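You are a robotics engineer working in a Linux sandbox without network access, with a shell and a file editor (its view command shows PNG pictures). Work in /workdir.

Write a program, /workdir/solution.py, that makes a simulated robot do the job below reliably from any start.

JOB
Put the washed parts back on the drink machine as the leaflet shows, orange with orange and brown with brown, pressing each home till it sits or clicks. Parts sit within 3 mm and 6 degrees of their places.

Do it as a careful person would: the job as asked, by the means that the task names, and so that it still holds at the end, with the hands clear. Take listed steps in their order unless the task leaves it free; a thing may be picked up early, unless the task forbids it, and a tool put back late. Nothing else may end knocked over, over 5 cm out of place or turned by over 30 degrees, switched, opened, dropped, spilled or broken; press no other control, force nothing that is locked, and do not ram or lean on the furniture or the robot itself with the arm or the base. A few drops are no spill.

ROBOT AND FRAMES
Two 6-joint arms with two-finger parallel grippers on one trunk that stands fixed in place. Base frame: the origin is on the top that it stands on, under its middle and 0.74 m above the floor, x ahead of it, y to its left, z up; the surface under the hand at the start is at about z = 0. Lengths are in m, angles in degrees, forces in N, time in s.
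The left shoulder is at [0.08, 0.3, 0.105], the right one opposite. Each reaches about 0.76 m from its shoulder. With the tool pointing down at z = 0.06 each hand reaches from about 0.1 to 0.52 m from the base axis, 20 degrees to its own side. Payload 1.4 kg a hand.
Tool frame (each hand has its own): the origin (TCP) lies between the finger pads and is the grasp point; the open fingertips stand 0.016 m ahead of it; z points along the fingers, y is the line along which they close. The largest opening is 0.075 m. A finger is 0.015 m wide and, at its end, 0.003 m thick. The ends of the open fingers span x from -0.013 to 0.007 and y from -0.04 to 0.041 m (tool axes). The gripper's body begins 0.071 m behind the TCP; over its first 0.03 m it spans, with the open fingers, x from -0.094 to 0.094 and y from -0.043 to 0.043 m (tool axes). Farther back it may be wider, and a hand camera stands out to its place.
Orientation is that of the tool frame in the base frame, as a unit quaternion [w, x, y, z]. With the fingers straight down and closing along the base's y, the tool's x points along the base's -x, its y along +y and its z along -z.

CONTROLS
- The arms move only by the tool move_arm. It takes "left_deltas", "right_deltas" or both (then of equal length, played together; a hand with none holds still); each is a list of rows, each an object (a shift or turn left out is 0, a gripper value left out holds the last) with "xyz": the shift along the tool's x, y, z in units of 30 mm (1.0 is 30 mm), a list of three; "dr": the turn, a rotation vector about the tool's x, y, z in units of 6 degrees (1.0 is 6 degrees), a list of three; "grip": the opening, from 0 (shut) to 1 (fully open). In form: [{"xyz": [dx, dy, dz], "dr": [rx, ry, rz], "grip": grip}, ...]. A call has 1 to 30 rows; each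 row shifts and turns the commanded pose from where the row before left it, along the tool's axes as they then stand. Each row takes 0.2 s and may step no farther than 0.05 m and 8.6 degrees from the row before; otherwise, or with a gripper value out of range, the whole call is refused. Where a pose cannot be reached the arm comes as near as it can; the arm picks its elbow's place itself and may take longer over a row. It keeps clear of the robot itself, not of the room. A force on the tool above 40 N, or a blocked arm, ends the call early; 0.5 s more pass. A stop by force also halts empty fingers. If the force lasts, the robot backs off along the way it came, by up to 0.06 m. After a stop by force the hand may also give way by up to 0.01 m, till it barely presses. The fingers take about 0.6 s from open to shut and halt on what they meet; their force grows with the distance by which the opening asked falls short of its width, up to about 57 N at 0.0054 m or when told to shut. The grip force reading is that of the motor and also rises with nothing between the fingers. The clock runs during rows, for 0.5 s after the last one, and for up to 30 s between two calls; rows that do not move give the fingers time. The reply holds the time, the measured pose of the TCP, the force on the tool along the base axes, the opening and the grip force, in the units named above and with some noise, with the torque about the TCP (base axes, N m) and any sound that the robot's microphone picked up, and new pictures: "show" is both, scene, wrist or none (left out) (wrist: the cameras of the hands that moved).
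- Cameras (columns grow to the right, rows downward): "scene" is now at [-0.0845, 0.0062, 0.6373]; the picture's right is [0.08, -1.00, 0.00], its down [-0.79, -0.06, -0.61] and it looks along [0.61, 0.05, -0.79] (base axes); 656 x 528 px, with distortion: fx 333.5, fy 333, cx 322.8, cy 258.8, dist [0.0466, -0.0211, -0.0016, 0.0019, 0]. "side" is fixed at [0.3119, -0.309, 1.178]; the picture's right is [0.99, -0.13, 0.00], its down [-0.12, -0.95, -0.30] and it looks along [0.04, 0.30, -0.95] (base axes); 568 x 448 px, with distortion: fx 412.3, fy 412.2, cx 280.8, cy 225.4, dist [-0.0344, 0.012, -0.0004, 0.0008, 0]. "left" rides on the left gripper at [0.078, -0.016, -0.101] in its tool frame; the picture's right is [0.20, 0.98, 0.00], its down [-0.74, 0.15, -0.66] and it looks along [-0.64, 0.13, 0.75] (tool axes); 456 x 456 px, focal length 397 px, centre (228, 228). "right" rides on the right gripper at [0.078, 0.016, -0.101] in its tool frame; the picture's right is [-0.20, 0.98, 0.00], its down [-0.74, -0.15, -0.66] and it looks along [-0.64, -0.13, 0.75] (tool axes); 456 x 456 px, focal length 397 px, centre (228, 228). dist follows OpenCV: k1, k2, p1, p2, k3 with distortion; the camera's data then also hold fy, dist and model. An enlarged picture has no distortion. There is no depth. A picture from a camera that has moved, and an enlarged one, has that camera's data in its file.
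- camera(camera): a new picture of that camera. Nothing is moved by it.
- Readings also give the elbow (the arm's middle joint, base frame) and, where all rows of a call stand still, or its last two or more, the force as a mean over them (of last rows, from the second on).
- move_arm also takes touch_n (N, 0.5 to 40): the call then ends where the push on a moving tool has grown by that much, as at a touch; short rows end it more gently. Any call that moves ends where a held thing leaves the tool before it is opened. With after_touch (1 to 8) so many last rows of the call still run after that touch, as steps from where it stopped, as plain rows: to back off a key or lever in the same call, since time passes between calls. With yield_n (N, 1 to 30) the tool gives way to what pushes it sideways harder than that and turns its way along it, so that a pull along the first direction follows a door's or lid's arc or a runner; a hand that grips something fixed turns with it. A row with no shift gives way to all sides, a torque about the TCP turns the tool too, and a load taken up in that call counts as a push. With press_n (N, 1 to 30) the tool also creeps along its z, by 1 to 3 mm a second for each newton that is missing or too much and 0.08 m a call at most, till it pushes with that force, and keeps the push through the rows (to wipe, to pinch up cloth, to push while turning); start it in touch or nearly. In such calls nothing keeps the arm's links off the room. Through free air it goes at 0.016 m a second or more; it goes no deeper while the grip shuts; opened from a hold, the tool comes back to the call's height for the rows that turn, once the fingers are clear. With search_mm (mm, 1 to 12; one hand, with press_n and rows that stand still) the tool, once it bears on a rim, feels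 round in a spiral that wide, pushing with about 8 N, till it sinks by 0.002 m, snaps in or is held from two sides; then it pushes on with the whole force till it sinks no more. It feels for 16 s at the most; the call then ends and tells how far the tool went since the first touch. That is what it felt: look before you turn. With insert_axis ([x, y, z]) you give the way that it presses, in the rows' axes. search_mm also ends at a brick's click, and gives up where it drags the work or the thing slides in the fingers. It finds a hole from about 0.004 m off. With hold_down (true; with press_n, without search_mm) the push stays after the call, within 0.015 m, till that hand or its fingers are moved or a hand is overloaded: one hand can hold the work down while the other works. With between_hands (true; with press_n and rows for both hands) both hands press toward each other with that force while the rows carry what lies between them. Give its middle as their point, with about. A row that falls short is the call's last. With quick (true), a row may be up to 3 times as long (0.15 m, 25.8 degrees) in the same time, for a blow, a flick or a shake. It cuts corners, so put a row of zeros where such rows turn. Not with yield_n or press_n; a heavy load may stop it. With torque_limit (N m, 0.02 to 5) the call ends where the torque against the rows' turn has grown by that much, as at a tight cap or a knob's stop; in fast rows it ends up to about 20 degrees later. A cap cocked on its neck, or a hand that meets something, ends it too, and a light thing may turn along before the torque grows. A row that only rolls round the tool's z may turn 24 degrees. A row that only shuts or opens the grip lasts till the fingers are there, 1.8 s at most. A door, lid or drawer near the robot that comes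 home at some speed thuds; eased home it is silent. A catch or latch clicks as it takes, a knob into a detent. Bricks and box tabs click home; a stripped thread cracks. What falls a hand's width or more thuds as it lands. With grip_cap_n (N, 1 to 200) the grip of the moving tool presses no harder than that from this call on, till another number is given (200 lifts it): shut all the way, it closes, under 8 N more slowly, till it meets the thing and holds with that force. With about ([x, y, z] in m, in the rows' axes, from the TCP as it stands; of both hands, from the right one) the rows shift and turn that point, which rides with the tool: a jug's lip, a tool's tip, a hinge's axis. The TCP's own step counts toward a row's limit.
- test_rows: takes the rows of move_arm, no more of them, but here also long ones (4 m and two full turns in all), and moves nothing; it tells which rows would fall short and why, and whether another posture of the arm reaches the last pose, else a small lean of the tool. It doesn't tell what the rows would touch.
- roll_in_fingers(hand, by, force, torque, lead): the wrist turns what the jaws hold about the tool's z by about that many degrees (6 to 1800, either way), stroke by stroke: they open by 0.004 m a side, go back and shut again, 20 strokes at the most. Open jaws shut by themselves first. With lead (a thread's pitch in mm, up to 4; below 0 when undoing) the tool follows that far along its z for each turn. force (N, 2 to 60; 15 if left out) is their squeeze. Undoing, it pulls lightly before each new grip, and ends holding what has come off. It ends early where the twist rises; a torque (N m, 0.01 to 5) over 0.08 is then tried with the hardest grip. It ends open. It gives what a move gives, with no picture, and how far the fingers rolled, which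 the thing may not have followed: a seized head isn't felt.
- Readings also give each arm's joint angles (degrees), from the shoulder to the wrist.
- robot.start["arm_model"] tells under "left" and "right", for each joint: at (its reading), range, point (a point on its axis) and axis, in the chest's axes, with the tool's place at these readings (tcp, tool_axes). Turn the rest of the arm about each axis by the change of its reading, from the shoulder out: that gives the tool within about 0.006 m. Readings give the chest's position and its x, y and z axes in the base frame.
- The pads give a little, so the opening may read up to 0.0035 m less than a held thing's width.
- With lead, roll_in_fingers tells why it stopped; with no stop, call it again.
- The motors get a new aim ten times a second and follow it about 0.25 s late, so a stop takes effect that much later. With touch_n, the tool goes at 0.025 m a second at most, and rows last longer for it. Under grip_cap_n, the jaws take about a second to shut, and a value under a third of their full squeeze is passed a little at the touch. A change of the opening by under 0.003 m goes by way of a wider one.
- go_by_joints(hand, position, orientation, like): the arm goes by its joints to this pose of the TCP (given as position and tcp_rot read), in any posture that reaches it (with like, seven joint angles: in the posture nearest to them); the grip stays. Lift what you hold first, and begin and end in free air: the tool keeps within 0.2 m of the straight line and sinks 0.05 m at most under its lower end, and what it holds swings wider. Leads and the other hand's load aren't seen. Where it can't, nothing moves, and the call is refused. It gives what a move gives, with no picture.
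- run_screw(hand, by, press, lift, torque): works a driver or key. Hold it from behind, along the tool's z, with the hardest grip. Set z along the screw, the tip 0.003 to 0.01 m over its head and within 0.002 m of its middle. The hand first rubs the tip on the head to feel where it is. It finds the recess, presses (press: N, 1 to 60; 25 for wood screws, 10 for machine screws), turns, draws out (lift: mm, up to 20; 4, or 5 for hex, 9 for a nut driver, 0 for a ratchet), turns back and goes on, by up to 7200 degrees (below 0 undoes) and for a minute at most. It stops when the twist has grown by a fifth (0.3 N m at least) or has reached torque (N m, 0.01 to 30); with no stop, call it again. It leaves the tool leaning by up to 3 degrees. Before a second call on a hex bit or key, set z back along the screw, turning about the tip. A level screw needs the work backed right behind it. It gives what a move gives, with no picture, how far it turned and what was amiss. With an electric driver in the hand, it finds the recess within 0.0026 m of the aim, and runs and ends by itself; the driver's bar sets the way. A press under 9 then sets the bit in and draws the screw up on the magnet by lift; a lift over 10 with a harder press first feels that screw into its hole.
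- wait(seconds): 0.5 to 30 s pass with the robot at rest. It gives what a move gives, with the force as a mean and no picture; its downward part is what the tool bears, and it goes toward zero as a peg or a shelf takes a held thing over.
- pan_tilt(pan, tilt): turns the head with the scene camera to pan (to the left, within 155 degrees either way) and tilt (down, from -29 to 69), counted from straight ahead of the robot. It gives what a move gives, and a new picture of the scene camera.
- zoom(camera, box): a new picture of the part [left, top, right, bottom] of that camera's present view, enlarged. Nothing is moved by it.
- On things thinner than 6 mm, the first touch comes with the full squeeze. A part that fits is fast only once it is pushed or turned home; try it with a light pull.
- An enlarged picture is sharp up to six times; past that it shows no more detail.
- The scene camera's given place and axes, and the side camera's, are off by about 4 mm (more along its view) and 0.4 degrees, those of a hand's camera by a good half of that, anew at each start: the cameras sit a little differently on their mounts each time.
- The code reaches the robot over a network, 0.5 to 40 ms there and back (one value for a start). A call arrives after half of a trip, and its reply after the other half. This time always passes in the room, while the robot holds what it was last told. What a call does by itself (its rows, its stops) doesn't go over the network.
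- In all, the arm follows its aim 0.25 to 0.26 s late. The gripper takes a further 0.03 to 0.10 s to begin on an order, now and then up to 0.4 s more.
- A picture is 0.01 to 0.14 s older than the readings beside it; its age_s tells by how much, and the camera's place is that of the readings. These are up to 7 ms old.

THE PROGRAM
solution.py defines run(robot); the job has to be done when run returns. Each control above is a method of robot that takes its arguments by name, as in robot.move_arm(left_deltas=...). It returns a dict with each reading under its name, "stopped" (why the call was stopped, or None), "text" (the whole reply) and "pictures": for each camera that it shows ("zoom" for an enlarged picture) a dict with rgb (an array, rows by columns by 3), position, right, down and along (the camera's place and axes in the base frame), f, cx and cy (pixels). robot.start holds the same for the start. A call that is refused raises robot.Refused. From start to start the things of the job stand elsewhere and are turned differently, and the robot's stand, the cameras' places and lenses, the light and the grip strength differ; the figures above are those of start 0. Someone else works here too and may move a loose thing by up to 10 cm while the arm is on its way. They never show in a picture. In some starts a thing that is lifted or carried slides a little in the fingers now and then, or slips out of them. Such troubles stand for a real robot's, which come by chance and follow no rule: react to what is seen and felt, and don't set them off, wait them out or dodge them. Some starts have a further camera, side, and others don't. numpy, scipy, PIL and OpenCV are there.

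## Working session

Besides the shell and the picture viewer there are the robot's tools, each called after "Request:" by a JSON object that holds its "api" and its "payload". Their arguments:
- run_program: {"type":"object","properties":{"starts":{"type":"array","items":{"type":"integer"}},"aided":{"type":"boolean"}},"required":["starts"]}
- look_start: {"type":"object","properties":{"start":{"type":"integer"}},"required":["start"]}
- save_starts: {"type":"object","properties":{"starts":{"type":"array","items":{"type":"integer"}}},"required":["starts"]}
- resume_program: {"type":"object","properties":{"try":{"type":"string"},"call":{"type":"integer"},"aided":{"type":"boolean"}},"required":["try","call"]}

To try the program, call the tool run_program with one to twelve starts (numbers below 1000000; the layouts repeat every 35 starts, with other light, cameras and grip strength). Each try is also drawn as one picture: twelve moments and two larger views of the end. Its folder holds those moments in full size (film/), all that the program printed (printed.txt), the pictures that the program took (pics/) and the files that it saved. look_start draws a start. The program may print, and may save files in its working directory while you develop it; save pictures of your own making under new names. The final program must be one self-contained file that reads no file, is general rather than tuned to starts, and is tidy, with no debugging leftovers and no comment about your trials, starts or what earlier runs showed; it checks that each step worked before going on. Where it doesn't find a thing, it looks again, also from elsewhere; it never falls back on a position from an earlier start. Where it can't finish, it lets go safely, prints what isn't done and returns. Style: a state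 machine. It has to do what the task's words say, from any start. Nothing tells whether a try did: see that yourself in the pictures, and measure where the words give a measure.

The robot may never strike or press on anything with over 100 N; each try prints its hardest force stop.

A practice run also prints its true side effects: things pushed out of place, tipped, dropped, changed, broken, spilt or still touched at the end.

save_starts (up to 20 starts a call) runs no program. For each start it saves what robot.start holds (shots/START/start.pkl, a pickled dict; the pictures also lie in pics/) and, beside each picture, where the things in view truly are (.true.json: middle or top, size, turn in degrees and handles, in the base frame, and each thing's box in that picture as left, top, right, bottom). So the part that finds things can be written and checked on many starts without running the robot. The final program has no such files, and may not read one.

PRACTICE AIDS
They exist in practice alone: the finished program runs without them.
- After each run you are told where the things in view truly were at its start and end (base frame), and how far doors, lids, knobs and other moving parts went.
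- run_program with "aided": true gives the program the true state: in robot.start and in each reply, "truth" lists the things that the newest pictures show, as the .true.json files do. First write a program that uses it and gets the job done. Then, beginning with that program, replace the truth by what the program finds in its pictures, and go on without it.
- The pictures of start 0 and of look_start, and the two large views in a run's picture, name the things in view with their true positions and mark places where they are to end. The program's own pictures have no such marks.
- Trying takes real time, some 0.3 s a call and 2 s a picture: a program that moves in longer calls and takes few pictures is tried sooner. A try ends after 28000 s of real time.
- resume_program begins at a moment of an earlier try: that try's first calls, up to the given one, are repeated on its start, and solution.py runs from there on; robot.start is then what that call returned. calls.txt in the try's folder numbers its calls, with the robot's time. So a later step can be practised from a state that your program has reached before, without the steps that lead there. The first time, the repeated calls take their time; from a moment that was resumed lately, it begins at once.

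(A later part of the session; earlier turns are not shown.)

```bash
cd /workdir && cat src/10_geometry.py src/20_solids.py src/30_shapes.py
```

```text
import cv2
import numpy as np
from scipy.spatial import ConvexHull
from scipy.spatial.transform import Rotation

MM = 0.001
DEG = np.pi / 180


# --------------------------------------------------------------------------
# Rigid motions
# --------------------------------------------------------------------------

def turn(vector):
    """Rotation matrix of a rotation vector."""
    return cv2.Rodrigues(np.asarray(vector, float).reshape(3, 1))[0]


def turn_vector(matrix):
    return Rotation.from_matrix(matrix).as_rotvec()


def pose(matrix=None, position=(0, 0, 0)):
    result = np.eye(4)
    if matrix is not None:
        result[:3, :3] = matrix
    result[:3, 3] = position
    return result


def shift(x=0.0, y=0.0, z=0.0):
    """A translation, given in mm."""
    return pose(None, np.array([x, y, z]) * MM)


def spin(x=0.0, y=0.0, z=0.0):
    """A rotation, given as a vector in degrees."""
    return pose(turn(np.array([x, y, z]) * DEG))


def inverse(frame):
    return pose(frame[:3, :3].T, -frame[:3, :3].T @ frame[:3, 3])


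def carry(frame, points):
    return np.asarray(points) @ frame[:3, :3].T + frame[:3, 3]


def motion(twist):
    return pose(turn(twist[3:]), twist[:3])


def difference(a, b):
    """The shift and turn that take pose a to pose b, in a's axes."""
    between = inverse(a) @ b
    return np.r_[between[:3, 3], turn_vector(between[:3, :3])]


def blend(a, b, share):
    return a @ motion(difference(a, b) * share)


def heading(frame):
    return np.arctan2(frame[1, 0], frame[0, 0]) / DEG


def lean(frame):
    return np.arccos(np.clip(frame[2, 2], -1, 1)) / DEG


def unit(vectors):
    return vectors / np.maximum(np.linalg.norm(vectors, axis=-1, keepdims=True), 1e-12)


def spread(xy, z, tilt, yaw):
    """Standard deviations of a pose, given in mm and degrees."""
    return np.array([xy * MM, xy * MM, z * MM, tilt * DEG, tilt * DEG, yaw * DEG])


class Frame:
    """A pose relative to a parent frame."""

    def __init__(self, local=None, parent=None):
        self.local = np.eye(4) if local is None else local
        self.parent = parent

    @property
    def world(self):
        return self.local if self.parent is None else self.parent.world @ self.local

    def put(self, world):
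        self.local = world if self.parent is None else inverse(self.parent.world) @ world

    def attach(self, parent):
        world = self.world
        self.parent = parent
        self.put(world)

    def rides_on(self, other):
        return self is other or (self.parent is not None and self.parent.rides_on(other))


# --------------------------------------------------------------------------
# Solids: what a ray meets, and where the edges run (measures in mm)
# --------------------------------------------------------------------------

EDGE_STEP = 1.237 * MM
FAR = 9.0
UNKNOWN = (-1, -1, -1)
AXES = {"z": np.eye(3), "x": turn([0, 90 * DEG, 0]), "y": turn([-90 * DEG, 0, 0])}


def along_line(a, b):
    count = int(np.linalg.norm(b - a) / EDGE_STEP) + 1
    share = (np.arange(count)[:, None] + 0.5) / count
    return a + (b - a) * share, np.tile(unit(b - a), (count, 1))


class Block:
    """A convex piece; a plain one hides what is behind it but shows no edges."""

    def __init__(self, corners, colour, plain=False):
        self.corners = np.asarray(corners, float) * MM
        self.colour = colour
        hull = ConvexHull(self.corners)
        planes = hull.equations
        self.planes = planes[np.unique(planes.round(6), axis=0, return_index=True)[1]]
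        creases = {tuple(sorted(set(hull.simplices[i]) & set(hull.simplices[j])))
                   for i, beside in enumerate(hull.neighbors) for j in beside
                   if planes[i, :3] @ planes[j, :3] < 0.97}
        self.lines = [] if plain else [along_line(*self.corners[list(ends)])
                                       for ends in sorted(creases)]


def box(xs, ys, zs, colour, plain=False):
    return Block([(x, y, z) for x in xs for y in ys for z in zs], colour, plain)


class Turned:
    """A piece turned about an axis from a profile of (radius, height) points."""

    def __init__(self, profile, colour, at=(0, 0, 0), axis="z", plain=False):
        self.profile = np.asarray(profile, float) * MM
        self.colour = colour
        self.plain = plain
        self.place = pose(AXES[axis], np.asarray(at) * MM)
        radius, heights = self.profile[:, 0].max(), self.profile[:, 1]
        self.corners = carry(self.place, [(x, y, z) for x in (-radius, radius) for y in (-radius, radius)
                                          for z in (heights.min(), heights.max())])
        self.lines = [] if plain else [self.circle(r, h) for r, h in self.profile if r > 0]
        section = np.vstack([self.profile, self.profile * [-1, 1]])
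        self.sides = ConvexHull([*section, *section - [0, 1e-5]]).equations

    def circle(self, radius, height):
        angle = np.linspace(0, 2 * np.pi, int(2 * np.pi * radius / EDGE_STEP) + 1, endpoint=False)
        cos, sin, zero = np.cos(angle), np.sin(angle), np.zeros_like(angle)
        return (carry(self.place, np.c_[radius * cos, radius * sin, zero + height]),
                np.c_[-sin, cos, zero] @ self.place[:3, :3].T)

    def outline(self, eye):
        """The lines along which the sides turn away from the eye."""
        x, y, z = carry(inverse(self.place), eye)
        lines = []
        for (r0, h0), (r1, h1) in zip(self.profile, self.profile[1:]):
            if self.plain or h0 == h1:
                continue
            ratio = (r0 + (r1 - r0) * (z - h0) / (h1 - h0)) / np.hypot(x, y)
            for side in (-1, 1) if abs(ratio) < 1 else ():
                angle = np.arctan2(y, x) + side * np.arccos(ratio)
                ends = [(r * np.cos(angle), r * np.sin(angle), h) for r, h in ((r0, h0), (r1, h1))]
                lines.append(along_line(*carry(self.place, ends)))
        return lines

    def distance(self, points):
        """How far points lie outside, were the piece filled."""
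        local = carry(inverse(self.place), points)
        return (np.c_[np.hypot(local[:, 0], local[:, 1]), local[:, 2], np.ones(len(local))] @ self.sides.T).max(1)

    def cast(self, eye, rays):
        origin, ways = carry(inverse(self.place), eye), rays @ self.place[:3, :3]
        best, normal = np.full(len(rays), FAR), np.zeros((len(rays), 3))
        for (r0, h0), (r1, h1) in zip(self.profile, self.profile[1:]):
            if h0 == h1:
                roots = [(h0 - origin[2]) / ways[:, 2]]
            else:
                slope = (r1 - r0) / (h1 - h0)
                radius = r0 + slope * (origin[2] - h0)
                a = ways[:, 0] ** 2 + ways[:, 1] ** 2 - (slope * ways[:, 2]) ** 2
                b = ways[:, :2] @ origin[:2] - radius * slope * ways[:, 2]
                root = np.sqrt(b * b - a * (origin[:2] @ origin[:2] - radius ** 2))
                roots = [(-b - root) / a, (-b + root) / a]
            for depth in roots:
                point = origin + ways * depth[:, None]
                reach = np.hypot(point[:, 0], point[:, 1])
                within = (reach - r0) * (reach - r1) if h0 == h1 else (point[:, 2] - h0) * (point[:, 2] - h1)
                hit = (within <= 0) & (depth > 0) & (depth < best)
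                best[hit] = depth[hit]
                normal[hit] = np.c_[point[hit, :2] / reach[hit, None] * (h1 - h0), np.full(hit.sum(), r0 - r1)]
        return best, unit(normal) @ self.place[:3, :3].T


class Shape:
    def __init__(self, *pieces):
        self.blocks = [p for p in pieces if isinstance(p, Block)]
        self.turned = [p for p in pieces if isinstance(p, Turned)]
        self.lines = [line for p in pieces for line in p.lines]
        corners = np.vstack([p.corners for p in pieces])
        self.low, self.high = corners.min(0), corners.max(0)
        self.middle = (self.low + self.high) / 2
        if self.blocks:
            most = max(len(b.planes) for b in self.blocks)
            self.planes = np.array([np.resize(b.planes, (most, 4)) for b in self.blocks])
            self.colours = np.array([b.colour for b in self.blocks], float)

    def edges(self, eye):
        lines = self.lines + [line for p in self.turned for line in p.outline(eye)]
        if not lines:
            return np.zeros((0, 3)), np.zeros((0, 3))
        return np.vstack([line[0] for line in lines]), np.vstack([line[1] for line in lines])

    def distance(self, points):
        """How far points lie outside, or a little less."""
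        gaps = [piece.distance(points) for piece in self.turned]
        if self.blocks:
            heights = np.c_[points, np.ones(len(points))] @ self.planes.reshape(-1, 4).T
            gaps.append(heights.reshape(len(points), *self.planes.shape[:2]).max(2).min(1))
        return np.min(gaps, 0)

    def cast(self, eye, rays):
        """Which rays come near, and the depth, normal and colour of what each meets first."""
        ends = (np.array([self.low - MM, self.high + MM]) - eye)[:, None] / rays
        near = np.flatnonzero(ends.max(0).min(1) > np.maximum(ends.min(0).max(1), 0))
        rays = rays[near]
        depth, normal, colour = np.full(len(near), FAR), np.zeros((len(near), 3)), np.zeros((len(near), 3))
        if self.blocks and len(near):
            slope = (rays @ self.planes[..., :3].reshape(-1, 3).T).reshape(len(near), *self.planes.shape[:2])
            cross = -(self.planes[..., :3] @ eye + self.planes[..., 3]) / slope
            entry = np.where(slope < 0, cross, -FAR)
            enter = entry.max(2)
            enter[(enter > np.where(slope >= 0, cross, FAR).min(2)) | (enter <= 0)] = FAR
            rows, first = np.arange(len(near)), enter.argmin(1)
            depth, colour = enter[rows, first], self.colours[first]
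            normal = self.planes[first, entry[rows, first].argmax(1), :3]
        for piece in self.turned if len(near) else ():
            other, facing = piece.cast(eye, rays)
            hit = other < depth
            depth[hit], normal[hit], colour[hit] = other[hit], facing[hit], piece.colour
        return near, depth, normal, colour


class Body(Frame):
    def __init__(self, name, shape, local=None, parent=None):
        super().__init__(local, parent)
        self.name = name
        self.shape = shape

    @property
    def middle(self):
        return carry(self.world, self.shape.middle)


def trace(bodies, eye, rays):
    """Depth, normal and colour of the first surface along each ray."""
    depth = np.full(len(rays), FAR)
    normal = np.tile([0.0, 0.0, 1.0], (len(rays), 1))
    colour = np.full((len(rays), 3), -1.0)
    with np.errstate(divide="ignore", invalid="ignore"):
        for body in bodies:
            place = body.world
            near, other, facing, tint = body.shape.cast(carry(inverse(place), eye), rays @ place[:3, :3])
            hit = other < depth[near]
            index = near[hit]
            depth[index], normal[index], colour[index] = other[hit], facing[hit] @ place[:3, :3].T, tint[hit]
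    return depth, normal * -np.sign((normal * rays).sum(1))[:, None], colour


# --------------------------------------------------------------------------
# The machine, its parts and the hand (mm; x away from the robot, z up)
# --------------------------------------------------------------------------

DARK, BLACK, GREY = (66, 66, 72), (25, 25, 25), (48, 48, 46)
WHITE, STEEL, WOOD = (215, 218, 215), (125, 127, 138), (125, 100, 65)
GREEN, BLUE, SLATE, BEECH = (65, 155, 95), (60, 115, 185), (118, 135, 140), (200, 182, 130)
LEFT, RIGHT = 1, -1
SIDES = (LEFT, RIGHT)
TINT = {LEFT: (235, 130, 35), RIGHT: (105, 58, 48)}


def both(half, middle=0.0):
    return middle - half, middle + half


def tray(xs, half, zs, wall, colour, y=0.0):
    """Four walls round a rectangle."""
    return [box((xs[0], xs[0] + wall), both(half, y), zs, colour),
            box((xs[1] - wall, xs[1]), both(half, y), zs, colour),
            *(box(xs, (y + s * half, y + s * (half - wall)), zs, colour) for s in SIDES)]


def machine_shape():
    pieces = [box((36.3, 169.5), both(109.9), (0, 171.9), DARK),
              box((-46, 36.3), both(109.9), (115, 124.6), DARK),
              box((-69, 36.3), both(109.9), (0, 7.8), DARK)]
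    for s in SIDES:
        rail = [(-69, 109.9), (-69, 101.2), (-55.8, 96.1), (36.3, 96.1), (36.3, 109.9)]
        pieces += [Turned([(0, 124.65), (7.5, 124.65)], BLACK, (0, 50 * s, 0)),
                   box((56.1, 146.4), both(22.1, 50 * s), (171, 172), TINT[s]),
                   *tray((42.2, 160.5), 32.3, (171.9, 178.3), 3.2, DARK, 50 * s),
                   box((-46, -30.5), (100.8 * s, 109.9 * s), (124.6, 160), DARK),
                   box((-46, -41.2), (94.3 * s, 100.8 * s), (124.6, 160), DARK),
                   box((-35.1, -30.5), (94.3 * s, 100.8 * s), (124.6, 160), DARK),
                   Block([(x, y * s, z) for x, y in rail for z in (7.8, 17.6)], DARK)]
    return Shape(*pieces)


def mat_shape(side):
    pieces = [box((-180, 190), (-133 * side, 156.4 * side), (0, 8), SLATE),
              box(both(13.3, -140), both(13.3, 57 * side), (8, 28.3), WOOD),
              box(both(15.3, -140), both(15.3, -10 * side), (8, 20), WOOD)]
    for x in (-40, 40):
        pieces.append(box(both(3.9, x), both(12.2, -73 * side), (8, 15), WOOD))
        pieces += [box(both(3.9, x), both(1.9, 10.3 * s - 73 * side), (15, 22.6), WOOD) for s in SIDES]
    if side == RIGHT:
        pieces += tray(both(106.7, 25), 8.9, (8, 23.5), 5.7, WOOD, 113)
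    return Shape(*pieces)


def pan_shape(side):
    return Shape(box(both(47.5), both(95), (0, 3), STEEL), *tray(both(47.5), 95, (0, 17.4), 2.4, STEEL),
                 *(box(both(45.1), (84.5 * s, 92.6 * s), (3, 10.2), STEEL) for s in SIDES))


def grille_shape(side):
    slots = [box(both(33.5), both(1.5, s * (15.1 + 11.3 * i)), (2, 3.05), UNKNOWN) for s in SIDES for i in range(7)]
    return Shape(box(both(43.6), both(91), (0, 3), STEEL), box(both(36), both(1.4), (3, 20.6), STEEL), *slots)


def nozzle_shape(side):
    return Shape(Turned([(0, 0), (7, 0), (7, 20.6), (13.3, 20.6), (13.3, 31.7), (9.2, 31.7), (9.2, 22.9),
                         (3.9, 22.9), (3.9, 1)], BLUE))


def funnel_shape(side):
    return Shape(Turned([(0, 0), (8.5, 0), (8.5, 9), (26.9, 22.7), (26.9, 36.8), (23.6, 36.8), (23.6, 22.6),
                         (5, 11), (5, 1)], WHITE))


def trap_shape(side):
    return Shape(Turned([(14.3, 0), (23, 0), (23, 5), (26.9, 5), (26.9, 14.6), (14.3, 14.6), (14.3, 0.01)], GREEN))


def canister_shape(side):
    spout, wide = (-70, -40.2), both(17.4)
    pieces = [*tray((-40.2, 69.6), 28, (0, 80), 2.9, WHITE), box((-39, 68.5), both(27), (1, 30), WHITE, plain=True),
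              box(spout, wide, (9, 15), WHITE), box((-70, -60.9), wide, (31.8, 45), WHITE),
              box((-49.4, -40.2), wide, (31.8, 45), WHITE), box((-40.3, -39), both(22), (55.3, 74.1), TINT[side])]
    for s in SIDES:
        pieces += [box(spout, (8.5 * s, 17.4 * s), (15, 31.8), WHITE),
                   box((-60.9, -49.4), (6.7 * s, 17.4 * s), (31.8, 45), WHITE),
                   box((-25.4, 55), (27 * s, 28.1 * s), (40, 68.2), TINT[side])]
    return Shape(*pieces)


def auger_shape(side):
    return Shape(Turned([(0, -75.3), (7.4, -75.3), (7.4, -54), (0, -54)], BLACK, axis="x"),
                 Turned([(7, -54), (7, 65)], UNKNOWN, axis="x", plain=True),
                 Turned([(6.9, 65), (2.5, 75.7), (0, 75.7)], DARK, axis="x"))


def chute_shape(side):
    tint = TINT[side]
    return Shape(box((-24.9, 24.8), both(20.4), (38.5, 42.7), tint), box((-24.9, -22.4), both(20.4), (0, 38.5), tint),
                 *(box((-24.9, 10.7), (17.9 * s, 20.4 * s), (0, 38.5), tint) for s in SIDES))


def lid_shape(side):
    tint = TINT[side]
    return Shape(box(both(55.9), both(28.7), (5, 8.2), tint), box(both(23.8), both(6.9), (8.2, 19.5), tint),
                 box(both(51.5), both(24.5), (0, 5), tint))


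def panel_shape(side):
    discs = [Turned([(0, -2.7), (11, -2.7)], TINT[s], (0, 50 * s, 35), "x") for s in SIDES]
    return Shape(box(both(2.5), both(100), (0, 54.8), WHITE), *discs)


def finger_shape(s):
    def section(z, xs, ys):
        return [(x, s * y, z) for x in xs for y in ys]

    tip, knee = section(16, (-7.2, 5.2), (0, 2.2)), section(-13.1, (-30, 6.1), (0.3, 6.8))
    root = section(-56.6, (-67.3, 6.8), (2.7, 24.6))
    foot = section(-56, (-72, 9), (1, 25)) + section(-72, (-88, 9), (1, 25))
    return Shape(Block(tip + knee, GREY), Block(knee + root, GREY), Block(foot, UNKNOWN, plain=True))


def table_shape():
    return Shape(box((-360, 570), (-1200, 455), (-20, 0), BEECH, plain=True))


def keep_out_shape():
    """The room behind and beside the mats, where other things stand."""
    return Shape(box((362, 600), both(280), (0, 140), UNKNOWN, plain=True),
                 box((390, 600), both(280), (0, 600), UNKNOWN, plain=True),
                 box((10, 200), (-800, -480), (0, 70), UNKNOWN, plain=True))
```

```bash
cd /workdir && cat src/40_vision.py src/50_kinematics.py
```

```text
# --------------------------------------------------------------------------
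# Vision: fitting the edges of the shapes to those in the pictures
# --------------------------------------------------------------------------

def camera_pose(picture):
    axes = np.array([picture["right"], picture["down"], picture["along"]], float).T
    return pose(Rotation.from_matrix(axes).as_matrix(), picture["position"])


class View(Frame):
    """A picture freed of distortion, taken by a camera that rides on a frame."""

    def __init__(self, picture, parent, local=None):
        super().__init__(local, parent)
        self.focal = np.array([picture["f"], picture.get("fy", picture["f"])], float)
        self.centre = np.array([picture["cx"], picture["cy"]], float)
        self.rgb = np.asarray(picture["rgb"], np.float32)
        self.size = np.array(self.rgb.shape[1::-1])
        if "dist" in picture:
            lens = np.diag([*self.focal, 1.0])
            lens[:2, 2] = self.centre
            maps = cv2.initUndistortRectifyMap(lens, np.asarray(picture["dist"], float), None, lens,
                                               tuple(map(int, self.size)), cv2.CV_32FC1)
            self.rgb = cv2.remap(self.rgb, *maps, cv2.INTER_LINEAR, borderMode=cv2.BORDER_REPLICATE)
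        self.slopes = {}

    def pixels(self, local):
        return local[..., :2] / np.maximum(local[..., 2:], 1e-3) * self.focal + self.centre - 0.5

    def project(self, points):
        return self.pixels(carry(inverse(self.world), points))

    def rays(self, pixels):
        flat = (pixels + 0.5 - self.centre) / self.focal
        return unit(np.c_[flat, np.ones(len(flat))]) @ self.world[:3, :3].T

    def shows(self, pixels, border=3):
        return ((pixels >= border) & (pixels <= self.size - 1 - border)).all(-1)

    def slope(self, blur):
        """Colour gradients across and down the picture, relative to the brightness there."""
        if blur not in self.slopes:
            smooth = cv2.GaussianBlur(self.rgb, (0, 0), blur)
            level = cv2.GaussianBlur(self.rgb.mean(2), (0, 0), 2 * blur + 3)[..., None] + 25
            parts = [cv2.Sobel(smooth, cv2.CV_32F, dx, 1 - dx) for dx in (1, 0)]
            self.slopes[blur] = np.dstack(parts) * np.float32(np.hypot(blur, 1.0) * 2.5 / 8) / level
        return self.slopes[blur]


class Edges:
    """Points on the edges of a body that a view should show, and the colour step at each."""

    def __init__(self, view, body, scene, gap=5.0):
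        self.view, self.body = view, body
        to_view = inverse(view.world) @ body.world
        points, ways = body.shape.edges(inverse(to_view)[:3, 3])
        local = carry(to_view, points)
        pixels = view.pixels(local)
        step = view.pixels(carry(to_view, points + ways * EDGE_STEP)) - pixels
        length = np.minimum(np.linalg.norm(step, axis=1), gap)
        due = np.diff(np.floor(np.cumsum(length) / gap), prepend=0) > 0
        index = np.flatnonzero(due & view.shows(pixels) & (local[:, 2] > 0.03))
        across = unit(step[index])[:, ::-1] * [1, -1]
        eye = view.world[:3, 3]
        sides = np.vstack([pixels[index] + across * offset for offset in (0, -0.9, 0.9)])
        depth, normal, colour = (a.reshape(3, len(index), *a.shape[1:])
                                 for a in trace(scene, eye, view.rays(sides)))
        distance = np.linalg.norm(local[index], axis=1)
        clear = (depth[0] > distance - 0.7 * MM) & (depth[1:].min(0) > distance - 6 * MM)
        real = ((abs(depth[1] - depth[2]) > 3 * MM) | ((normal[1] * normal[2]).sum(1) < 0.85)
                | (colour[1] != colour[2]).any(1))
        tone = colour * (0.62 + 0.38 * np.clip(normal[..., 2:], -0.3, 1))
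        rise = (tone[2] - tone[1]) / ((tone[2] + tone[1]).mean(1, keepdims=True) / 2 + 25)
        known = (colour[1:, :, 0] >= 0).all(0)
        signed = known & (np.linalg.norm(rise, axis=1) > 0.3)
        keep = clear & real
        self.index = index[keep]
        self.points, self.across, self.signed = points[self.index], across[keep], signed[keep]
        tint = unit(np.where(signed[:, None], rise, 1.0))[keep]
        along = self.across[:, ::-1] * [-1, 1]
        self.probes = np.stack([(way[:, :, None] * tint[:, None]).reshape(-1, 6)
                                for way in (self.across, along)], -1).astype(np.float32)
        self.metres = distance[keep] / view.focal[0]

    def __len__(self):
        return len(self.points)

    def local(self):
        return carry(inverse(self.view.world) @ self.body.world, self.points)

    def contrast(self, slopes):
        """How well gradients (points by trials by 6) agree with the expected edges."""
        both = slopes @ self.probes
        rise = both[..., 0]
        rise = np.maximum(rise, -rise * np.where(self.signed, 0.2, 1.0).astype(np.float32)[:, None])
        return np.maximum(rise - 0.7 * abs(both[..., 1]), 0)

    def match(self, reach):
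        """The likeliest edge within reach of each point: its pixel and its strength."""
        blur = 1.0 if reach < 6 else 1.6
        offsets = np.arange(-np.ceil(reach) - 1, np.ceil(reach) + 1.1, 0.5 if reach < 6 else 1.0)
        pixels = self.view.pixels(self.local())
        grid = (pixels[:, None] + offsets[:, None] * self.across[:, None]).astype(np.float32)
        slopes = self.view.slope(blur)
        rise = self.contrast(np.dstack([cv2.remap(slopes[..., k:k + 3], grid, None, cv2.INTER_LINEAR)
                                        for k in (0, 3)]))
        before, middle, after = rise[:, :-2], rise[:, 1:-1], rise[:, 2:]
        merit = strength(middle) * ((middle >= before) & (middle > after))
        best = (merit * np.exp(-(offsets[1:-1] / reach) ** 2 * 1.5)).argmax(1)
        rows = np.arange(len(self))
        before, middle, after = before[rows, best], middle[rows, best], after[rows, best]
        fine = np.clip((before - after) / (2 * np.minimum(before + after - 2 * middle, -1e-6)), -0.5, 0.5)
        offset = offsets[1:-1][best] + fine * (offsets[1] - offsets[0])
        return pixels + offset[:, None] * self.across, merit[rows, best]

    def misses(self, targets):
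        return ((targets - self.view.pixels(self.local())) * self.across).sum(1)

    def jacobian(self, frame):
        """How each point moves across its edge as a frame moves along its own axes."""
        sign = self.body.rides_on(frame) - self.view.rides_on(frame)
        if not sign:
            return np.zeros((len(self), 6))
        local = self.local()
        scaled = self.across * self.view.focal / local[:, 2:]
        push = np.c_[scaled, -(scaled * local[:, :2]).sum(1) / local[:, 2]]
        to_frame = inverse(frame.world) @ self.view.world
        push = push @ to_frame[:3, :3].T
        return sign * np.c_[push, np.cross(carry(to_frame, local), push)]

    def agreement(self):
        """Per point, from 0 to 1: is there an edge just where it is expected?"""
        targets, merit = self.match(2.5)
        return merit * np.exp(-0.5 * (self.misses(targets) / np.hypot(0.9, 0.4 * MM / self.metres)) ** 2)


def strength(rise):
    return rise * rise / (rise * rise + 0.01)


def edge_sets(views, bodies, scene, gap=5.0):
    sets = [Edges(view, body, scene, gap) for view in views for body in bodies]
    return [edges for edges in sets if len(edges) > 2]


def agreement(sets):
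    return float(np.concatenate([edges.agreement() for edges in sets]).mean()) if sets else 0.0


def refine(sets, priors, reaches):
    """Move the frames in priors {frame: (expected pose, spread)} till the edges lie on the pictures' own.

    Returns the remaining uncertainty of each frame."""
    frames = list(priors)
    for reach in reaches:
        matches = [edges.match(reach) for edges in sets]
        for _ in range(2):
            stiffness = np.concatenate([priors[frame][1] for frame in frames]) ** -2.0
            normal = np.diag(stiffness)
            pull = stiffness * np.concatenate([difference(frame.local, priors[frame][0]) for frame in frames])
            for edges, (targets, merit) in zip(sets, matches):
                miss = edges.misses(targets)
                noise = np.hypot(0.6, 0.25 * MM / edges.metres)
                weight = merit / (1 + (miss / np.maximum(noise, reach / 3)) ** 2) ** 2 / noise ** 2 / 3
                jacobian = np.hstack([edges.jacobian(frame) for frame in frames])
                normal += jacobian.T @ (jacobian * weight[:, None])
                pull += jacobian.T @ (weight * miss)
            for frame, step in zip(frames, np.linalg.solve(normal, pull).reshape(-1, 6)):
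                frame.local = frame.local @ motion(step)
    return dict(zip(frames, np.sqrt(np.diag(np.linalg.inv(normal))).reshape(-1, 6)))


def sweep(sets, frame, trials, blur):
    """Score trial motions of a frame (4 x 4 each) by the edges that they would meet."""
    total, count = np.zeros(len(trials)), 0
    for edges in sets:
        view = edges.view
        if edges.body.rides_on(frame) == view.rides_on(frame):
            continue
        moves = trials if edges.body.rides_on(frame) else np.linalg.inv(trials)
        moves = (inverse(view.world) @ frame.world @ moves @ inverse(frame.world) @ edges.body.world)
        points = np.c_[edges.points, np.ones(len(edges))].astype(np.float32)
        slopes = view.slope(blur).reshape(-1, 6)
        for first in range(0, len(trials), 1000):
            some = moves[first:first + 1000, :3].astype(np.float32)
            pixels = view.pixels((points @ some.reshape(-1, 4).T).reshape(len(edges), -1, 3))
            cells = np.clip(pixels + 0.5, 0, view.size - 1).astype(np.int32)
            merit = strength(edges.contrast(slopes[cells[..., 1] * view.size[0] + cells[..., 0]]) / 2)
            total[first:first + 1000] += np.where(view.shows(pixels, 0), merit, 0.15).sum(0)
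        count += len(edges)
    return total / max(count, 1)


def lattice(x=None, y=None, z=None, roll=None, pitch=None, yaw=None):
    """All motions on a grid: a (limit, step) for each shift (mm) and turn (degrees) that varies."""
    axes = [np.arange(-int(r[0] / r[1]), int(r[0] / r[1]) + 1) * r[1] if r else [0.0]
            for r in (x, y, z, roll, pitch, yaw)]
    twists = np.stack(np.meshgrid(*axes, indexing="ij"), -1).reshape(-1, 6)
    moves = np.tile(np.eye(4), (len(twists), 1, 1))
    moves[:, :3, :3] = Rotation.from_rotvec(twists[:, 3:] * DEG).as_matrix()
    moves[:, :3, 3] = twists[:, :3] * MM
    return moves


# --------------------------------------------------------------------------
# Kinematics of an arm, and the room that it takes
# --------------------------------------------------------------------------

UPPER_ARM, FOREARM, FOREARM_DROP, WRIST = 264.0, 245.0, 60.0, 74.1
TOOL = shift(44.0, 0, 166.3)
JOINTS = [0, 1, 3, 4, 5, 6]


def turns(axis, angles):
    """Poses that turn about one axis (0, 1 or 2) by each of the angles."""
    result = np.tile(np.eye(4), (*np.shape(angles), 1, 1))
    i, j = (axis + 1) % 3, (axis + 2) % 3
    result[..., i, i] = result[..., j, j] = np.cos(angles)
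    result[..., j, i], result[..., i, j] = np.sin(angles), -np.sin(angles)
    return result


class Chain:
    """Joint angles (rad) to poses and back, for one set or many at a time."""

    def __init__(self, start, name, side):
        model = start["arm_model"][name]
        points = np.array(model["point"]) + start["chest position"]
        self.side = side
        self.base = pose(None, [*points[0, :2], points[1, 2]])
        self.shoulder = np.linalg.norm(points[1, :2] - points[0, :2])
        self.limits = np.array(model["range"])[JOINTS].T * DEG

    def links(self, q):
        """The frames just past each joint, and the tool's."""
        q = np.moveaxis(q, -1, 0)
        frames = [self.base @ turns(2, -self.side * q[0])]
        for offset, axis, angle in ((shift(self.shoulder / MM), 1, q[1]), (shift(z=UPPER_ARM), 1, q[2]),
                                    (shift(-FOREARM_DROP, 0, FOREARM), 1, q[3]),
                                    (shift(z=WRIST), 0, self.side * (np.pi / 2 - q[4])),
                                    (np.eye(4), 2, -self.side * q[5])):
            frames.append(frames[-1] @ offset @ turns(axis, angle))
        return frames + [frames[-1] @ TOOL]

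    def tool(self, q):
        return self.links(q)[-1]

    def jacobian(self, q):
        """The tool's motion, in its own axes, for each joint's."""
        tool = self.tool(q)
        return np.array([difference(tool, other) for other in self.tool(q + 1e-5 * np.eye(6))]).T / 1e-5

    def joints(self, tool):
        """The angles for a pose of the tool; not a number where it is too far."""
        wrist = inverse(self.base) @ tool @ inverse(TOOL)
        azimuth = np.arctan2(wrist[..., 1, 3], wrist[..., 0, 3])
        wrist = turns(2, -azimuth) @ wrist
        pitch = np.arctan2(wrist[..., 0, 2], wrist[..., 2, 2]) % (2 * np.pi)
        out = (wrist[..., 0, 3] - self.shoulder) / MM - WRIST * np.sin(pitch)
        up = wrist[..., 2, 3] / MM - WRIST * np.cos(pitch)
        lower = np.hypot(FOREARM, FOREARM_DROP)
        with np.errstate(invalid="ignore"):
            bend = np.arccos((out ** 2 + up ** 2 - UPPER_ARM ** 2 - lower ** 2) / (2 * UPPER_ARM * lower))
        shoulder = np.arctan2(out, up) - np.arctan2(lower * np.sin(bend), UPPER_ARM + lower * np.cos(bend))
        elbow = bend + np.arctan2(FOREARM_DROP, FOREARM)
        return np.stack([-self.side * azimuth, shoulder, elbow, pitch - shoulder - elbow,
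                         np.pi / 2 + self.side * np.arcsin(np.clip(wrist[..., 1, 2], -1, 1)),
                         -self.side * np.arctan2(wrist[..., 1, 0], wrist[..., 1, 1])], -1)

    def leeway(self, q):
        """Degrees left before a joint's end, the stretched elbow or the wrist's dead point."""
        low, high = self.limits + np.array([[0, 0, 30, 0, 15, 0], [0, 0, -15, 0, -15, 0]]) * DEG
        return np.nan_to_num(np.minimum(q - low, high - q).min(-1) / DEG, nan=-90.0)


def beads(a, b, count):
    """Spheres (x, y, z, radius) in a row, from mm to m."""
    return np.linspace(a, b, count) * MM


def finger_beads(s, opening):
    rows = []
    for x, y, count in (((-12, -31, -68), (0, 0.3, 2.7), 5), ((-12, -31, -68), (3, 7, 25), 6),
                        ((6, 6, 7), (0, 0.3, 2.7), 5), ((6, 6, 7), (3, 7, 25), 6), ((-3, -12, -30), (3, 7, 25), 4)):
        path = np.c_[x, y, (16, -13, -57), np.zeros(3)]
        rows += [beads(path[0], path[1], count), beads(path[1], path[2], count + 1)[1:]]
    rows += [beads((-82, y, -65, 7), (1, y, -65, 7), 7) for y in (6, 19)]
    return (np.vstack(rows) + [0, opening / 2, 0, 0]) * [1, s, 1, 1]


def hand_beads(mount, opening):
    camera = (*carry(mount, [0, 0, -11 * MM]) / MM, 19)
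    palm = [(-82, -32), (-82, 32), (-4, 32), (-4, -32)]
    return np.vstack([*(finger_beads(s, opening) for s in SIDES),
                      *(beads((*a, -84, 13), (*b, -84, 13), 6)[1:] for a, b in zip(palm, palm[1:] + palm[:1])),
                      beads((-44, 0, -110, 30), (-44, 0, -180, 30), 4), beads((-80, 0, -108, 20), camera, 2),
                      beads((-15, 0, -128, 7), (*camera[:3], 7), 9)])


LINK_BEADS = {1: beads((0, 0, 0, 45), (0, 0, UPPER_ARM, 42), 8),
              2: np.vstack([beads((-45, 0, 40, 42), (-FOREARM_DROP, 0, FOREARM, 40), 7)]),
              3: np.vstack([beads((-55, 0, 0, 40), (-55, 0, WRIST, 42), 3)])}


def place_beads(frames, spheres):
    centres = spheres[:, :3] @ np.swapaxes(frames[..., :3, :3], -1, -2) + frames[..., None, :3, 3]
    return np.concatenate([centres, np.broadcast_to(spheres[:, 3:], (*centres.shape[:-1], 1))], -1)


def clearance(spheres, bodies, enough=40 * MM):
    """The least gap (m) between each set of spheres and the bodies, up to what is enough."""
    flat = spheres.reshape(-1, 4)
    gaps = np.full(len(flat), enough)
    for body in bodies:
        local, shape = carry(inverse(body.world), flat[:, :3]), body.shape
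        near = np.flatnonzero(np.maximum(shape.low - local, local - shape.high).max(1) - flat[:, 3] < gaps)
        if len(near):
            gaps[near] = np.minimum(gaps[near], shape.distance(local[near]) - flat[near, 3])
    return gaps.reshape(spheres.shape[:-1]).min(-1)
```

```bash
cd /workdir && cat dev/base.py dev/feas.py dev/fit1.py dev/util.py dev/layouts.py dev/t_dyn.py
```

```text
import numpy as np, pickle, os, time
from scipy.spatial.transform import Rotation as Rot
np.set_printoptions(precision=4,suppress=True,linewidth=200)
def quat(q): return Rot.from_quat([q[1],q[2],q[3],q[0]]).as_matrix()
def toquat(R):
    x,y,z,w=Rot.from_matrix(R).as_quat();return [w,x,y,z]
def rv(v): return Rot.from_rotvec(v).as_matrix()
def lg(R): return Rot.from_matrix(R).as_rotvec()
DOWN=np.diag([-1.,1,-1])
def ori(yaw=0,pitch=0,roll=0):
    return rv([0,0,np.radians(yaw)])@rv([0,-np.radians(pitch),0])@DOWN@rv([0,0,np.radians(roll)])
LOG=[];TXT=[]
def say(*a): TXT.append(' '.join(str(x) for x in a))
def keep(tag,r,**kw):
    d={k:v for k,v in r.items() if k!='pictures'}
    d['pictures']={c:dict(p) for c,p in r.get('pictures',{}).items()}
    d['tag']=tag;d.update(kw); LOG.append(d); return r
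def dump(): pickle.dump(LOG,open('log.pkl','wb'));open('log.txt','w').write('\n'.join(TXT)+'\n')
class Arm:
    def __init__(s,robot,side):
        s.robot=robot;s.side=side;s.r=robot.start;s.p,s.R=s.read()
    def read(s): return np.array(s.r[s.side+'_position']),quat(s.r[s.side+'_tcp_rot'])
    def rows(s,p,R,step=0.03,ang=7,grip=None):
        w=lg(s.R.T@R);n=int(max(1,np.ceil(np.linalg.norm(p-s.p)/step),np.ceil(np.degrees(np.linalg.norm(w))/ang)))
        out=[];d=(p-s.p)/n
        for i in range(n):
            Ri=s.R@rv(w*i/n)
            out.append({'xyz':(Ri.T@d/0.03).tolist(),'dr':(np.degrees(w/n)/6).tolist()})
            if grip is not None: out[-1]['grip']=grip
        s.p,s.R=np.array(p,float),R
        return out
    def rep(s,tag):
        keep(tag,s.r,side=s.side,cp=s.p.copy(),cR=s.R.copy());pp,RR=s.read()
        say(tag,s.side[0],'t',s.r['time'],'cmd',s.p,'err',np.round((pp-s.p)*1e3,1),np.round(np.degrees(lg(RR@s.R.T)),1),'F',s.r[s.side+'_force'],'q',s.r[s.side+'_joint angles'],s.r['stopped'] or '', *[l for l in s.r['text'].split('\n') if ':' not in l[:22]])
        return s.r
    def go(s,p,R=None,tag='',step=0.03,grip=None,still=0,**kw):
        rows=s.rows(np.array(p,float),s.R if R is None else R,step,grip=grip)+[{}]*still
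        while rows:
            s.r=s.robot.move_arm(**{s.side+'_deltas':rows[:30]},**(kw if len(rows)<=30 else {}));rows=rows[30:]
        return s.rep(tag)
    def jump(s,p,R,tag='jump'):
        s.r=s.robot.go_by_joints(hand=s.side,position=list(map(float,p)),orientation=toquat(R),like=s.r[s.side+'_joint angles'])
        s.p,s.R=np.array(p,float),R
        return s.rep(tag)
def aim(pic,P):
    d=np.array(P)-pic['position'];z=d@pic['along']
    return np.array([pic['cx']+pic['f']*(d@pic['right'])/z,pic['cy']+pic['f']*(d@pic['down'])/z])
def zoomat(robot,cam,pic,P,k=6,tag='zoom'):
    H,W=pic['rgb'].shape[:2];u,v=aim(pic,P);w,h=W/k/2,H/k/2
    u=np.clip(u,w,W-w);v=np.clip(v,h,H-h)
    return keep(tag,robot.zoom(camera=cam,box=[float(u-w),float(v-h),float(u+w),float(v+h)]),cam=cam)
import sys;sys.path[:0]=['dev','.']
from util import *
load(globals(),'src/10_geometry.py','src/20_solids.py','src/30_shapes.py','src/50_kinematics.py','dev/layouts.py')
MOUNT={1:pose(None,[.0782,-.016,-.1008])@spin(-34.33,-27.92,74.74),-1:pose(None,[.0780,.016,-.1001])@spin(-29.5,-36.2,96.8)}
DOWN=spin(y=180)
def grasp(x,y,low,yaw,pitch,roll=0):
    if roll: return spin(x=roll)@grasp(x,y,low,yaw,pitch)
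    R=spin(z=yaw)@spin(y=-pitch)@DOWN;lowest=carry(R,np.array([(6,0,16),(-8,0,16),(-31,0,-13)])*MM)[:,2].min()
    pad=carry(R,np.array([-3,0,7])*MM);return pose(R[:3,:3],[x*MM-pad[0],y*MM-pad[1],low*MM-lowest])
LAY=dict(canister=(0,0,8),auger=(0,-73,23),lid=(5,97,8),funnel=(-140,-10,9),nozzle=(-140,57,9),chute=(-138,130,8),trap=(-135,-93,8))
HOME=dict(pan=(-11.2,0,8),grille=(-11.2,0,18.2),nozzle=(0,50,104),funnel=(0,50,127),trap=(0,50,159),canister=(87,50,172),auger=(78,50,195.3),chute=(21.5,50,178.4),lid=(101.7,50,247),panel=(-38.2,0,124.6))
ENTRY=dict(pan=(-110,0,5),grille=(-60,0,15),nozzle=(0,0,28),funnel=(0,0,17),trap=(0,0,13),canister=(0,0,15),auger=(-145,0,0),chute=(0,0,47),lid=(0,0,13),panel=(0,0,42))
OPEN=dict(pan=14,grille=16,nozzle=42,funnel=70,trap=70,canister=75,auger=30,chute=58,lid=30,panel=20)
def world(n):
    st,T=layout(n);M=Body('machine',machine_shape(),shift(291,40 if n!=13 else -60));B=[M,Body('table',table_shape(),None,M),Body('ko',keep_out_shape(),None,M),Body('mast',Shape(Turned([(0,0),(52,0),(52,50),(0,50)],UNKNOWN),Turned([(0,50),(30,50),(30,500),(0,500)],UNKNOWN,(-15,0,0))))];P={}
    for s,k in((1,'orange canister'),(-1,'cocoa canister')):
        m=Body('mat',mat_shape(s),pose(None,[*T[k]['centre'][:2],0])@spin(z=T[k]['yaw']+90));B.append(m);B.append(Body('base',Shape(Turned([(0,0),(45,0),(45,140),(0,140)],UNKNOWN)),shift(60,300*s)))
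        it={k:shift(x,y*s,z) for k,(x,y,z) in LAY.items()};it.update({'pan':shift(140,-8,8)} if s>0 else {'grille':shift(140,-22,8),'panel':shift(25,113,8)@spin(z=90)})
        for k,L in it.items(): P[k,s]=Body(k,globals()[k+'_shape'](s),L,m)
    return st,M,B,P
def rate(C,poses,opening,bodies):
    q=C.joints(poses);lee=C.leeway(q);gap=np.full(lee.shape,-1.);ok=lee>0
    if ok.any():
        L=C.links(q[ok]);H=place_beads(L[-1],hand_beads(MOUNT[C.side],opening*MM));S=np.concatenate([H]+[place_beads(L[i],LINK_BEADS[i]) for i in(2,3)],-2)
        U=place_beads(L[1],LINK_BEADS[1]);self=(np.linalg.norm(H[:,-40:,None,:3]-U[:,None,:,:3],axis=-1)-H[:,-40:,None,3]-U[:,None,:,3]).min((1,2))
        gap[ok]=np.minimum(clearance(S,bodies),self)
    return lee.min(-1),gap.min(-1)/MM
FAM=dict(pan=[(-46.3,y,4.5,w,p) for y in range(-60,61,15) for w in(90,-90) for p in(-20,-10,0,10,20,30)],grille=[(x,0,8,0,p) for x in(-28,-14,0,14) for p in range(0,61,5)],
 nozzle=[(0,0,22.5,0,p) for p in range(0,51,5)],funnel=[(0,0,22,0,p) for p in range(0,51,5)],trap=[(0,0,6,0,p) for p in range(0,51,5)],
 canister=[(10,0,l,0,p) for l in(45,58) for p in range(10,61,5)],auger=[(x,0,-5,0,p,r) for x in(-65,-20,-5,10) for p in range(10,61,10) for r in(-30,-15,0,15,30)],chute=[(x,0,l,0,p) for x in(-15,-7) for l in(10,22) for p in range(0,61,5)],lid=[(x,0,10,0,p) for x in(-14,0) for p in range(10,66,5)],
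 panel=[(0,y,l,w,p) for y in(-75,-50,-25,0,25,50,75) for l in(20,35) for w in(90,-90) for p in range(-40,41,5)])
if __name__=='__main__':
  for n in map(int,sys.argv[1:]):
    st,M,B,P=world(n);C={s:Chain(st,h,s) for h,s in(('left',1),('right',-1))};print('layout',n,[(P['canister',s].world[:2,3]*1e3).round() for s in(1,-1)])
    for k in HOME:
        for s in(1,-1):
            if (k,s) not in P: continue
            p=P[k,s];obs=B+[b for b in P.values() if b is not p];x,y,z=HOME[k];home=M.world@shift(x,y*s,z)
            G=np.array([grasp(*g) for g in FAM[k]]);yaws=np.array([spin(z=a) for a in (range(-180,180,15) if k in('nozzle','funnel','trap') else (0,180) if k in('lid','grille','pan') else (0,))])
            def best(Ts,c):
                lee,gap=rate(c,np.stack([T@yaws[:,None]@G[None] for T in Ts],2),OPEN[k],obs);sc=np.minimum(lee-6,(gap-1)*5);return sc.max(0),lee[sc.argmax(0),range(len(G))],gap[sc.argmax(0),range(len(G))]
            a=best([p.world,shift(z=30)@p.world],C[s]);b=best([home@shift(-60 if k=='pan' else -105 if k=='auger' else -0 if k=='grille' else 0),home@shift(*ENTRY[k])],C[s]);sc=np.minimum(a[0],b[0]);i=sc.argmax()
            pit=lambda m:sorted({FAM[k][j][4] for j in np.flatnonzero(m>0)})
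            rg=lambda l:'%d..%d'%(l[0],l[-1]) if l else 'none'
            (sc[i]<0 or k in('auger','pan','grille')) and print('  %-8s %2d'%(k,s),'OK ' if sc[i]>0 else 'NO ',FAM[k][i],'pick lee %.0f gap %.1f'%(a[1][i],a[2][i]),'place lee %.0f gap %.1f'%(b[1][i],b[2][i]),'| pick',rg(pit(a[0])),'place',rg(pit(b[0])))
            p.put(home)
import sys;sys.path[:0]=['dev','.']
from util import *
from mont import mont
load(globals(),'src/10_geometry.py','src/20_solids.py','src/40_vision.py','dev/models0.py')
U=np.array([1e3]*3+[1/DEG]*3)
for k,d in pickle.load(open('dev/par.pkl','rb')).items(): PAR[k].update({a:b for a,b in d.items() if a in PAR[k]})
def find(views,frame,bodies,scene,trials,blur,sp,gap=8):
    sets=edge_sets(views,bodies,scene,gap);s=sweep(sets,frame,trials,blur);frame.local=frame.local@trials[s.argmax()]
    sets=edge_sets(views,bodies,scene,gap);refine(sets,{frame:(frame.local,sp)},(6,4,3));return s.max(),agreement(sets)
FLAT=spread(10,.001,.001,3)
RUNS=[]
for path in ['runs/005_start0','runs/006_start12','runs/006_start14','runs/006_start16']:
    log=pickle.load(open(path+'/log.pkl','rb'))
    B=build(shift(300,20),shift(400,300),shift(400,-250));scene=list(B.values())
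    r=[r for r in log if r['tag']=='scene'][0];p=r['pictures']['scene'];cams={'scene':Frame(camera_pose(p))};ov=View(p,cams['scene'])
    for n in('machine','matL','matR'):
        t=time.time();print(path,n,find([ov],B[n],[b for b in scene if b.rides_on(B[n])],scene if n!='machine' else scene[:2],lattice((80,5),(60,5),None,None,None,(9,3)),1.3,FLAT),B[n].local[:2,3]*1e3,heading(B[n].local),time.time()-t)
    views=[];pri={B[n]:(B[n].local,FLAT) for n in('machine','matL','matR')}
    if '16' in path: c=B['canisterL'];c.local=c.local@shift(-3,30)@spin(z=2);pri[c]=(c.local,FLAT)
    for r in log:
        if 'zoom' in r['pictures'] and r['tag']!='hand':
            p=r['pictures']['zoom'];c=cams.setdefault(r['cam'],Frame(camera_pose(p)));views.append(View(p,c))
    for c in cams.values(): pri[c]=(c.local,spread(4,6,.4,.4))
    vs=[v for v in views if v.parent is cams['scene']]
    for k in range(2): sets=edge_sets(vs,scene[1:],scene,14);refine(sets,{f:v for f,v in pri.items() if f is not cams['side']},(12,8,5) if k==0 else (5,3))
    c=cams['side'];vs=[v for v in views if v.parent is c];sets=edge_sets(vs,scene[1:],scene,14);tr=lattice(None,None,None,(1.5,.12),(1.5,.12),None);c.local=c.local@tr[sweep(sets,c,tr,3.0).argmax()]
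    refine(sets,{c:pri[c]},(8,6,4,3))
    sets=edge_sets(views,scene[1:],scene,14);refine(sets,pri,(5,4,3));print(agreement(sets),[difference(pri[c][0],c.local)*U for c in cams.values()],[(B[n].local[:2,3]*1e3,round(heading(B[n].local),1)) for n in('machine','matL','matR')])
    groups=[(v,scene[1:],scene) for v in views]
    eyes={h:Frame(MOUNT[h]) for h in MOUNT}
    for r in log:
        for h in MOUNT:
            if h in r['pictures'] and r['tag'] in('w','grip') and not('005' in path and h=='right' and r['time']>39):
                p=r['pictures'][h];eye=Frame(camera_pose(p));v=View(p,eye);hand=Frame(inverse(MOUNT[h]),eye)
                G=[Body('palm',PALM,None,hand)]
                for s in(1,-1):
                    b=Body('f',make('finger',s),shift(y=s*r[h+'_width']*500),hand);b.kind='finger';b.tint=s;G.append(b)
                sc=scene+G;e0=eye.local
                sets=edge_sets([v],scene[1:],sc,10)
                if sum(map(len,sets))<60: continue
                tr=lattice(None,None,None,(7,.5),(7,.5),(6,1.5));s=sweep(sets,eye,tr,2.5);eye.local=eye.local@tr[s.argmax()]
                for k in range(2): sets=edge_sets([v],scene[1:],sc,6);refine(sets,{eye:(e0,spread(10,10,4,4))},(10,8,6,4) if k==0 else(5,3,3))
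                a=agreement(sets);d=difference(e0@inverse(MOUNT[h]),eye.local@inverse(MOUNT[h]))*U
                print('   ',h[0],r['tag'],np.array(r[h+'_joint angles'])[[0,1,3,4,5,6]].round(),'a%.2f'%a,d.round(1))
                if a>.35: pri[eye]=(e0,spread(10,10,4,4));groups.append((v,scene[1:],sc));v.G=G;v.hand=hand;v.side=h;v.r={k:x for k,x in r.items() if k!='pictures'}
    for g in groups: g[0].slopes={}
    RUNS.append(dict(B=B,pri=pri,groups=groups,cams=cams))
for R in RUNS:
    for g in R['groups']: g[0].rgb=g[0].rgb.astype(np.uint8)
pickle.dump(RUNS,open('dev/bundle.pkl','wb'))
import glob,pickle,time,sys
import numpy as np,cv2
np.set_printoptions(precision=2,suppress=True,linewidth=200)
def load(g,*files):
    for f in files: exec(compile(open(f).read(),f,'exec'),g)
def overlay(view,sets,k=1,gain=1.0):
    im=np.clip(255*(view.rgb/255*gain)**0.8,0,255).astype(np.uint8)
    if k!=1: im=cv2.resize(im,None,fx=k,fy=k,interpolation=cv2.INTER_CUBIC)
    im=np.ascontiguousarray(im)
    for e in sets:
        if e.view is not view: continue
        a=e.agreement();px=view.pixels(e.local())
        for (u,v),s in zip((px+.5)*k-.5,a):
            cv2.circle(im,(int(u*8),int(v*8)),7,(0,255,0) if s>.4 else (255,0,255),-1,cv2.LINE_AA,3)
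    return im
import json
def layout(n):
    st=pickle.load(open('shots/%d/start.pkl'%n,'rb'));T={}
    for f in glob.glob('shots/%d/pics/*.true.json'%n):
        d=json.load(open(f));d=d if isinstance(d,list) else [v for v in d.values() if isinstance(v,list)][0]
        for t in d: T[t['name']]=t
    return st,T
def run(robot):
  try:
    L=Arm(robot,'left');R=Arm(robot,'right');K=Kin(robot.start,'left');keep('start',robot.start)
    for A,sg in((L,1),(R,-1)):
        A.go([0.36,0.3*sg,0.16],ori(0,10),tag='up')
        A.jump([0.15,0.47*sg,0.17],ori(50*sg,10))
    A=L
    A.jump([0.2,0.2,0.22],ori(-15,25));A.go([0.25,0.09,0.24],ori(-15,30))
    q0=np.radians(A.r['left_joint angles'])[J];q0,_=K.ik(A.p,A.R,q0)
    def rq():
        p,Rm=A.read();return K.ik(p,Rm,q0)[0]
    def seq(qs):
        rows=[]
        for q in qs:
            p,Rm=K.fk(q);rows+=A.rows(p,Rm,step=.049,ang=8.5)
        A.r=robot.move_arm(left_deltas=rows);return len(rows)
    D=np.radians([.65,.6,.8,.9,1.,.7])*np.array([1,1,-1,-1,1,1])
    rng=np.random.default_rng(0)
    V={'plain':None,'comp':None,'a':[(a,1) for a in np.linspace(1.6,.4,10)],'b':[(a,1) for a in np.linspace(2.5,.7,10)],'c':[(a,2) for a in np.linspace(1.5,.5,8)],'d':[(a,1) for a in np.linspace(2.5,.9,20)],'e':[(a,1) for a in np.linspace(2.2,1,6)]}
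    for name,v in V.items():
        E=[];P=[]
        for i in range(10):
            qn=rq();q=q0+np.radians(rng.uniform(-1.5,1.5,6));qs=[q]
            if name=='comp': qs=[q+np.sign(q-qn)*abs(D)]*3+[q]
            if v:
                for k,(a,n) in enumerate(v): qs+=[q+(-1)**k*a*D]*n
                qs+=[q]
            n=seq(qs);E.append(np.degrees(rq()-q));P.append((A.read()[0]-K.fk(q)[0])*1e3)
        say(name,n,'\n  mean',np.mean(E,0).round(2),np.mean(P,0).round(2),'\n  sd',np.std(E,0).round(2),np.std(P,0).round(2),A.r['time'],A.r['left_force'])
  finally: dump()
```

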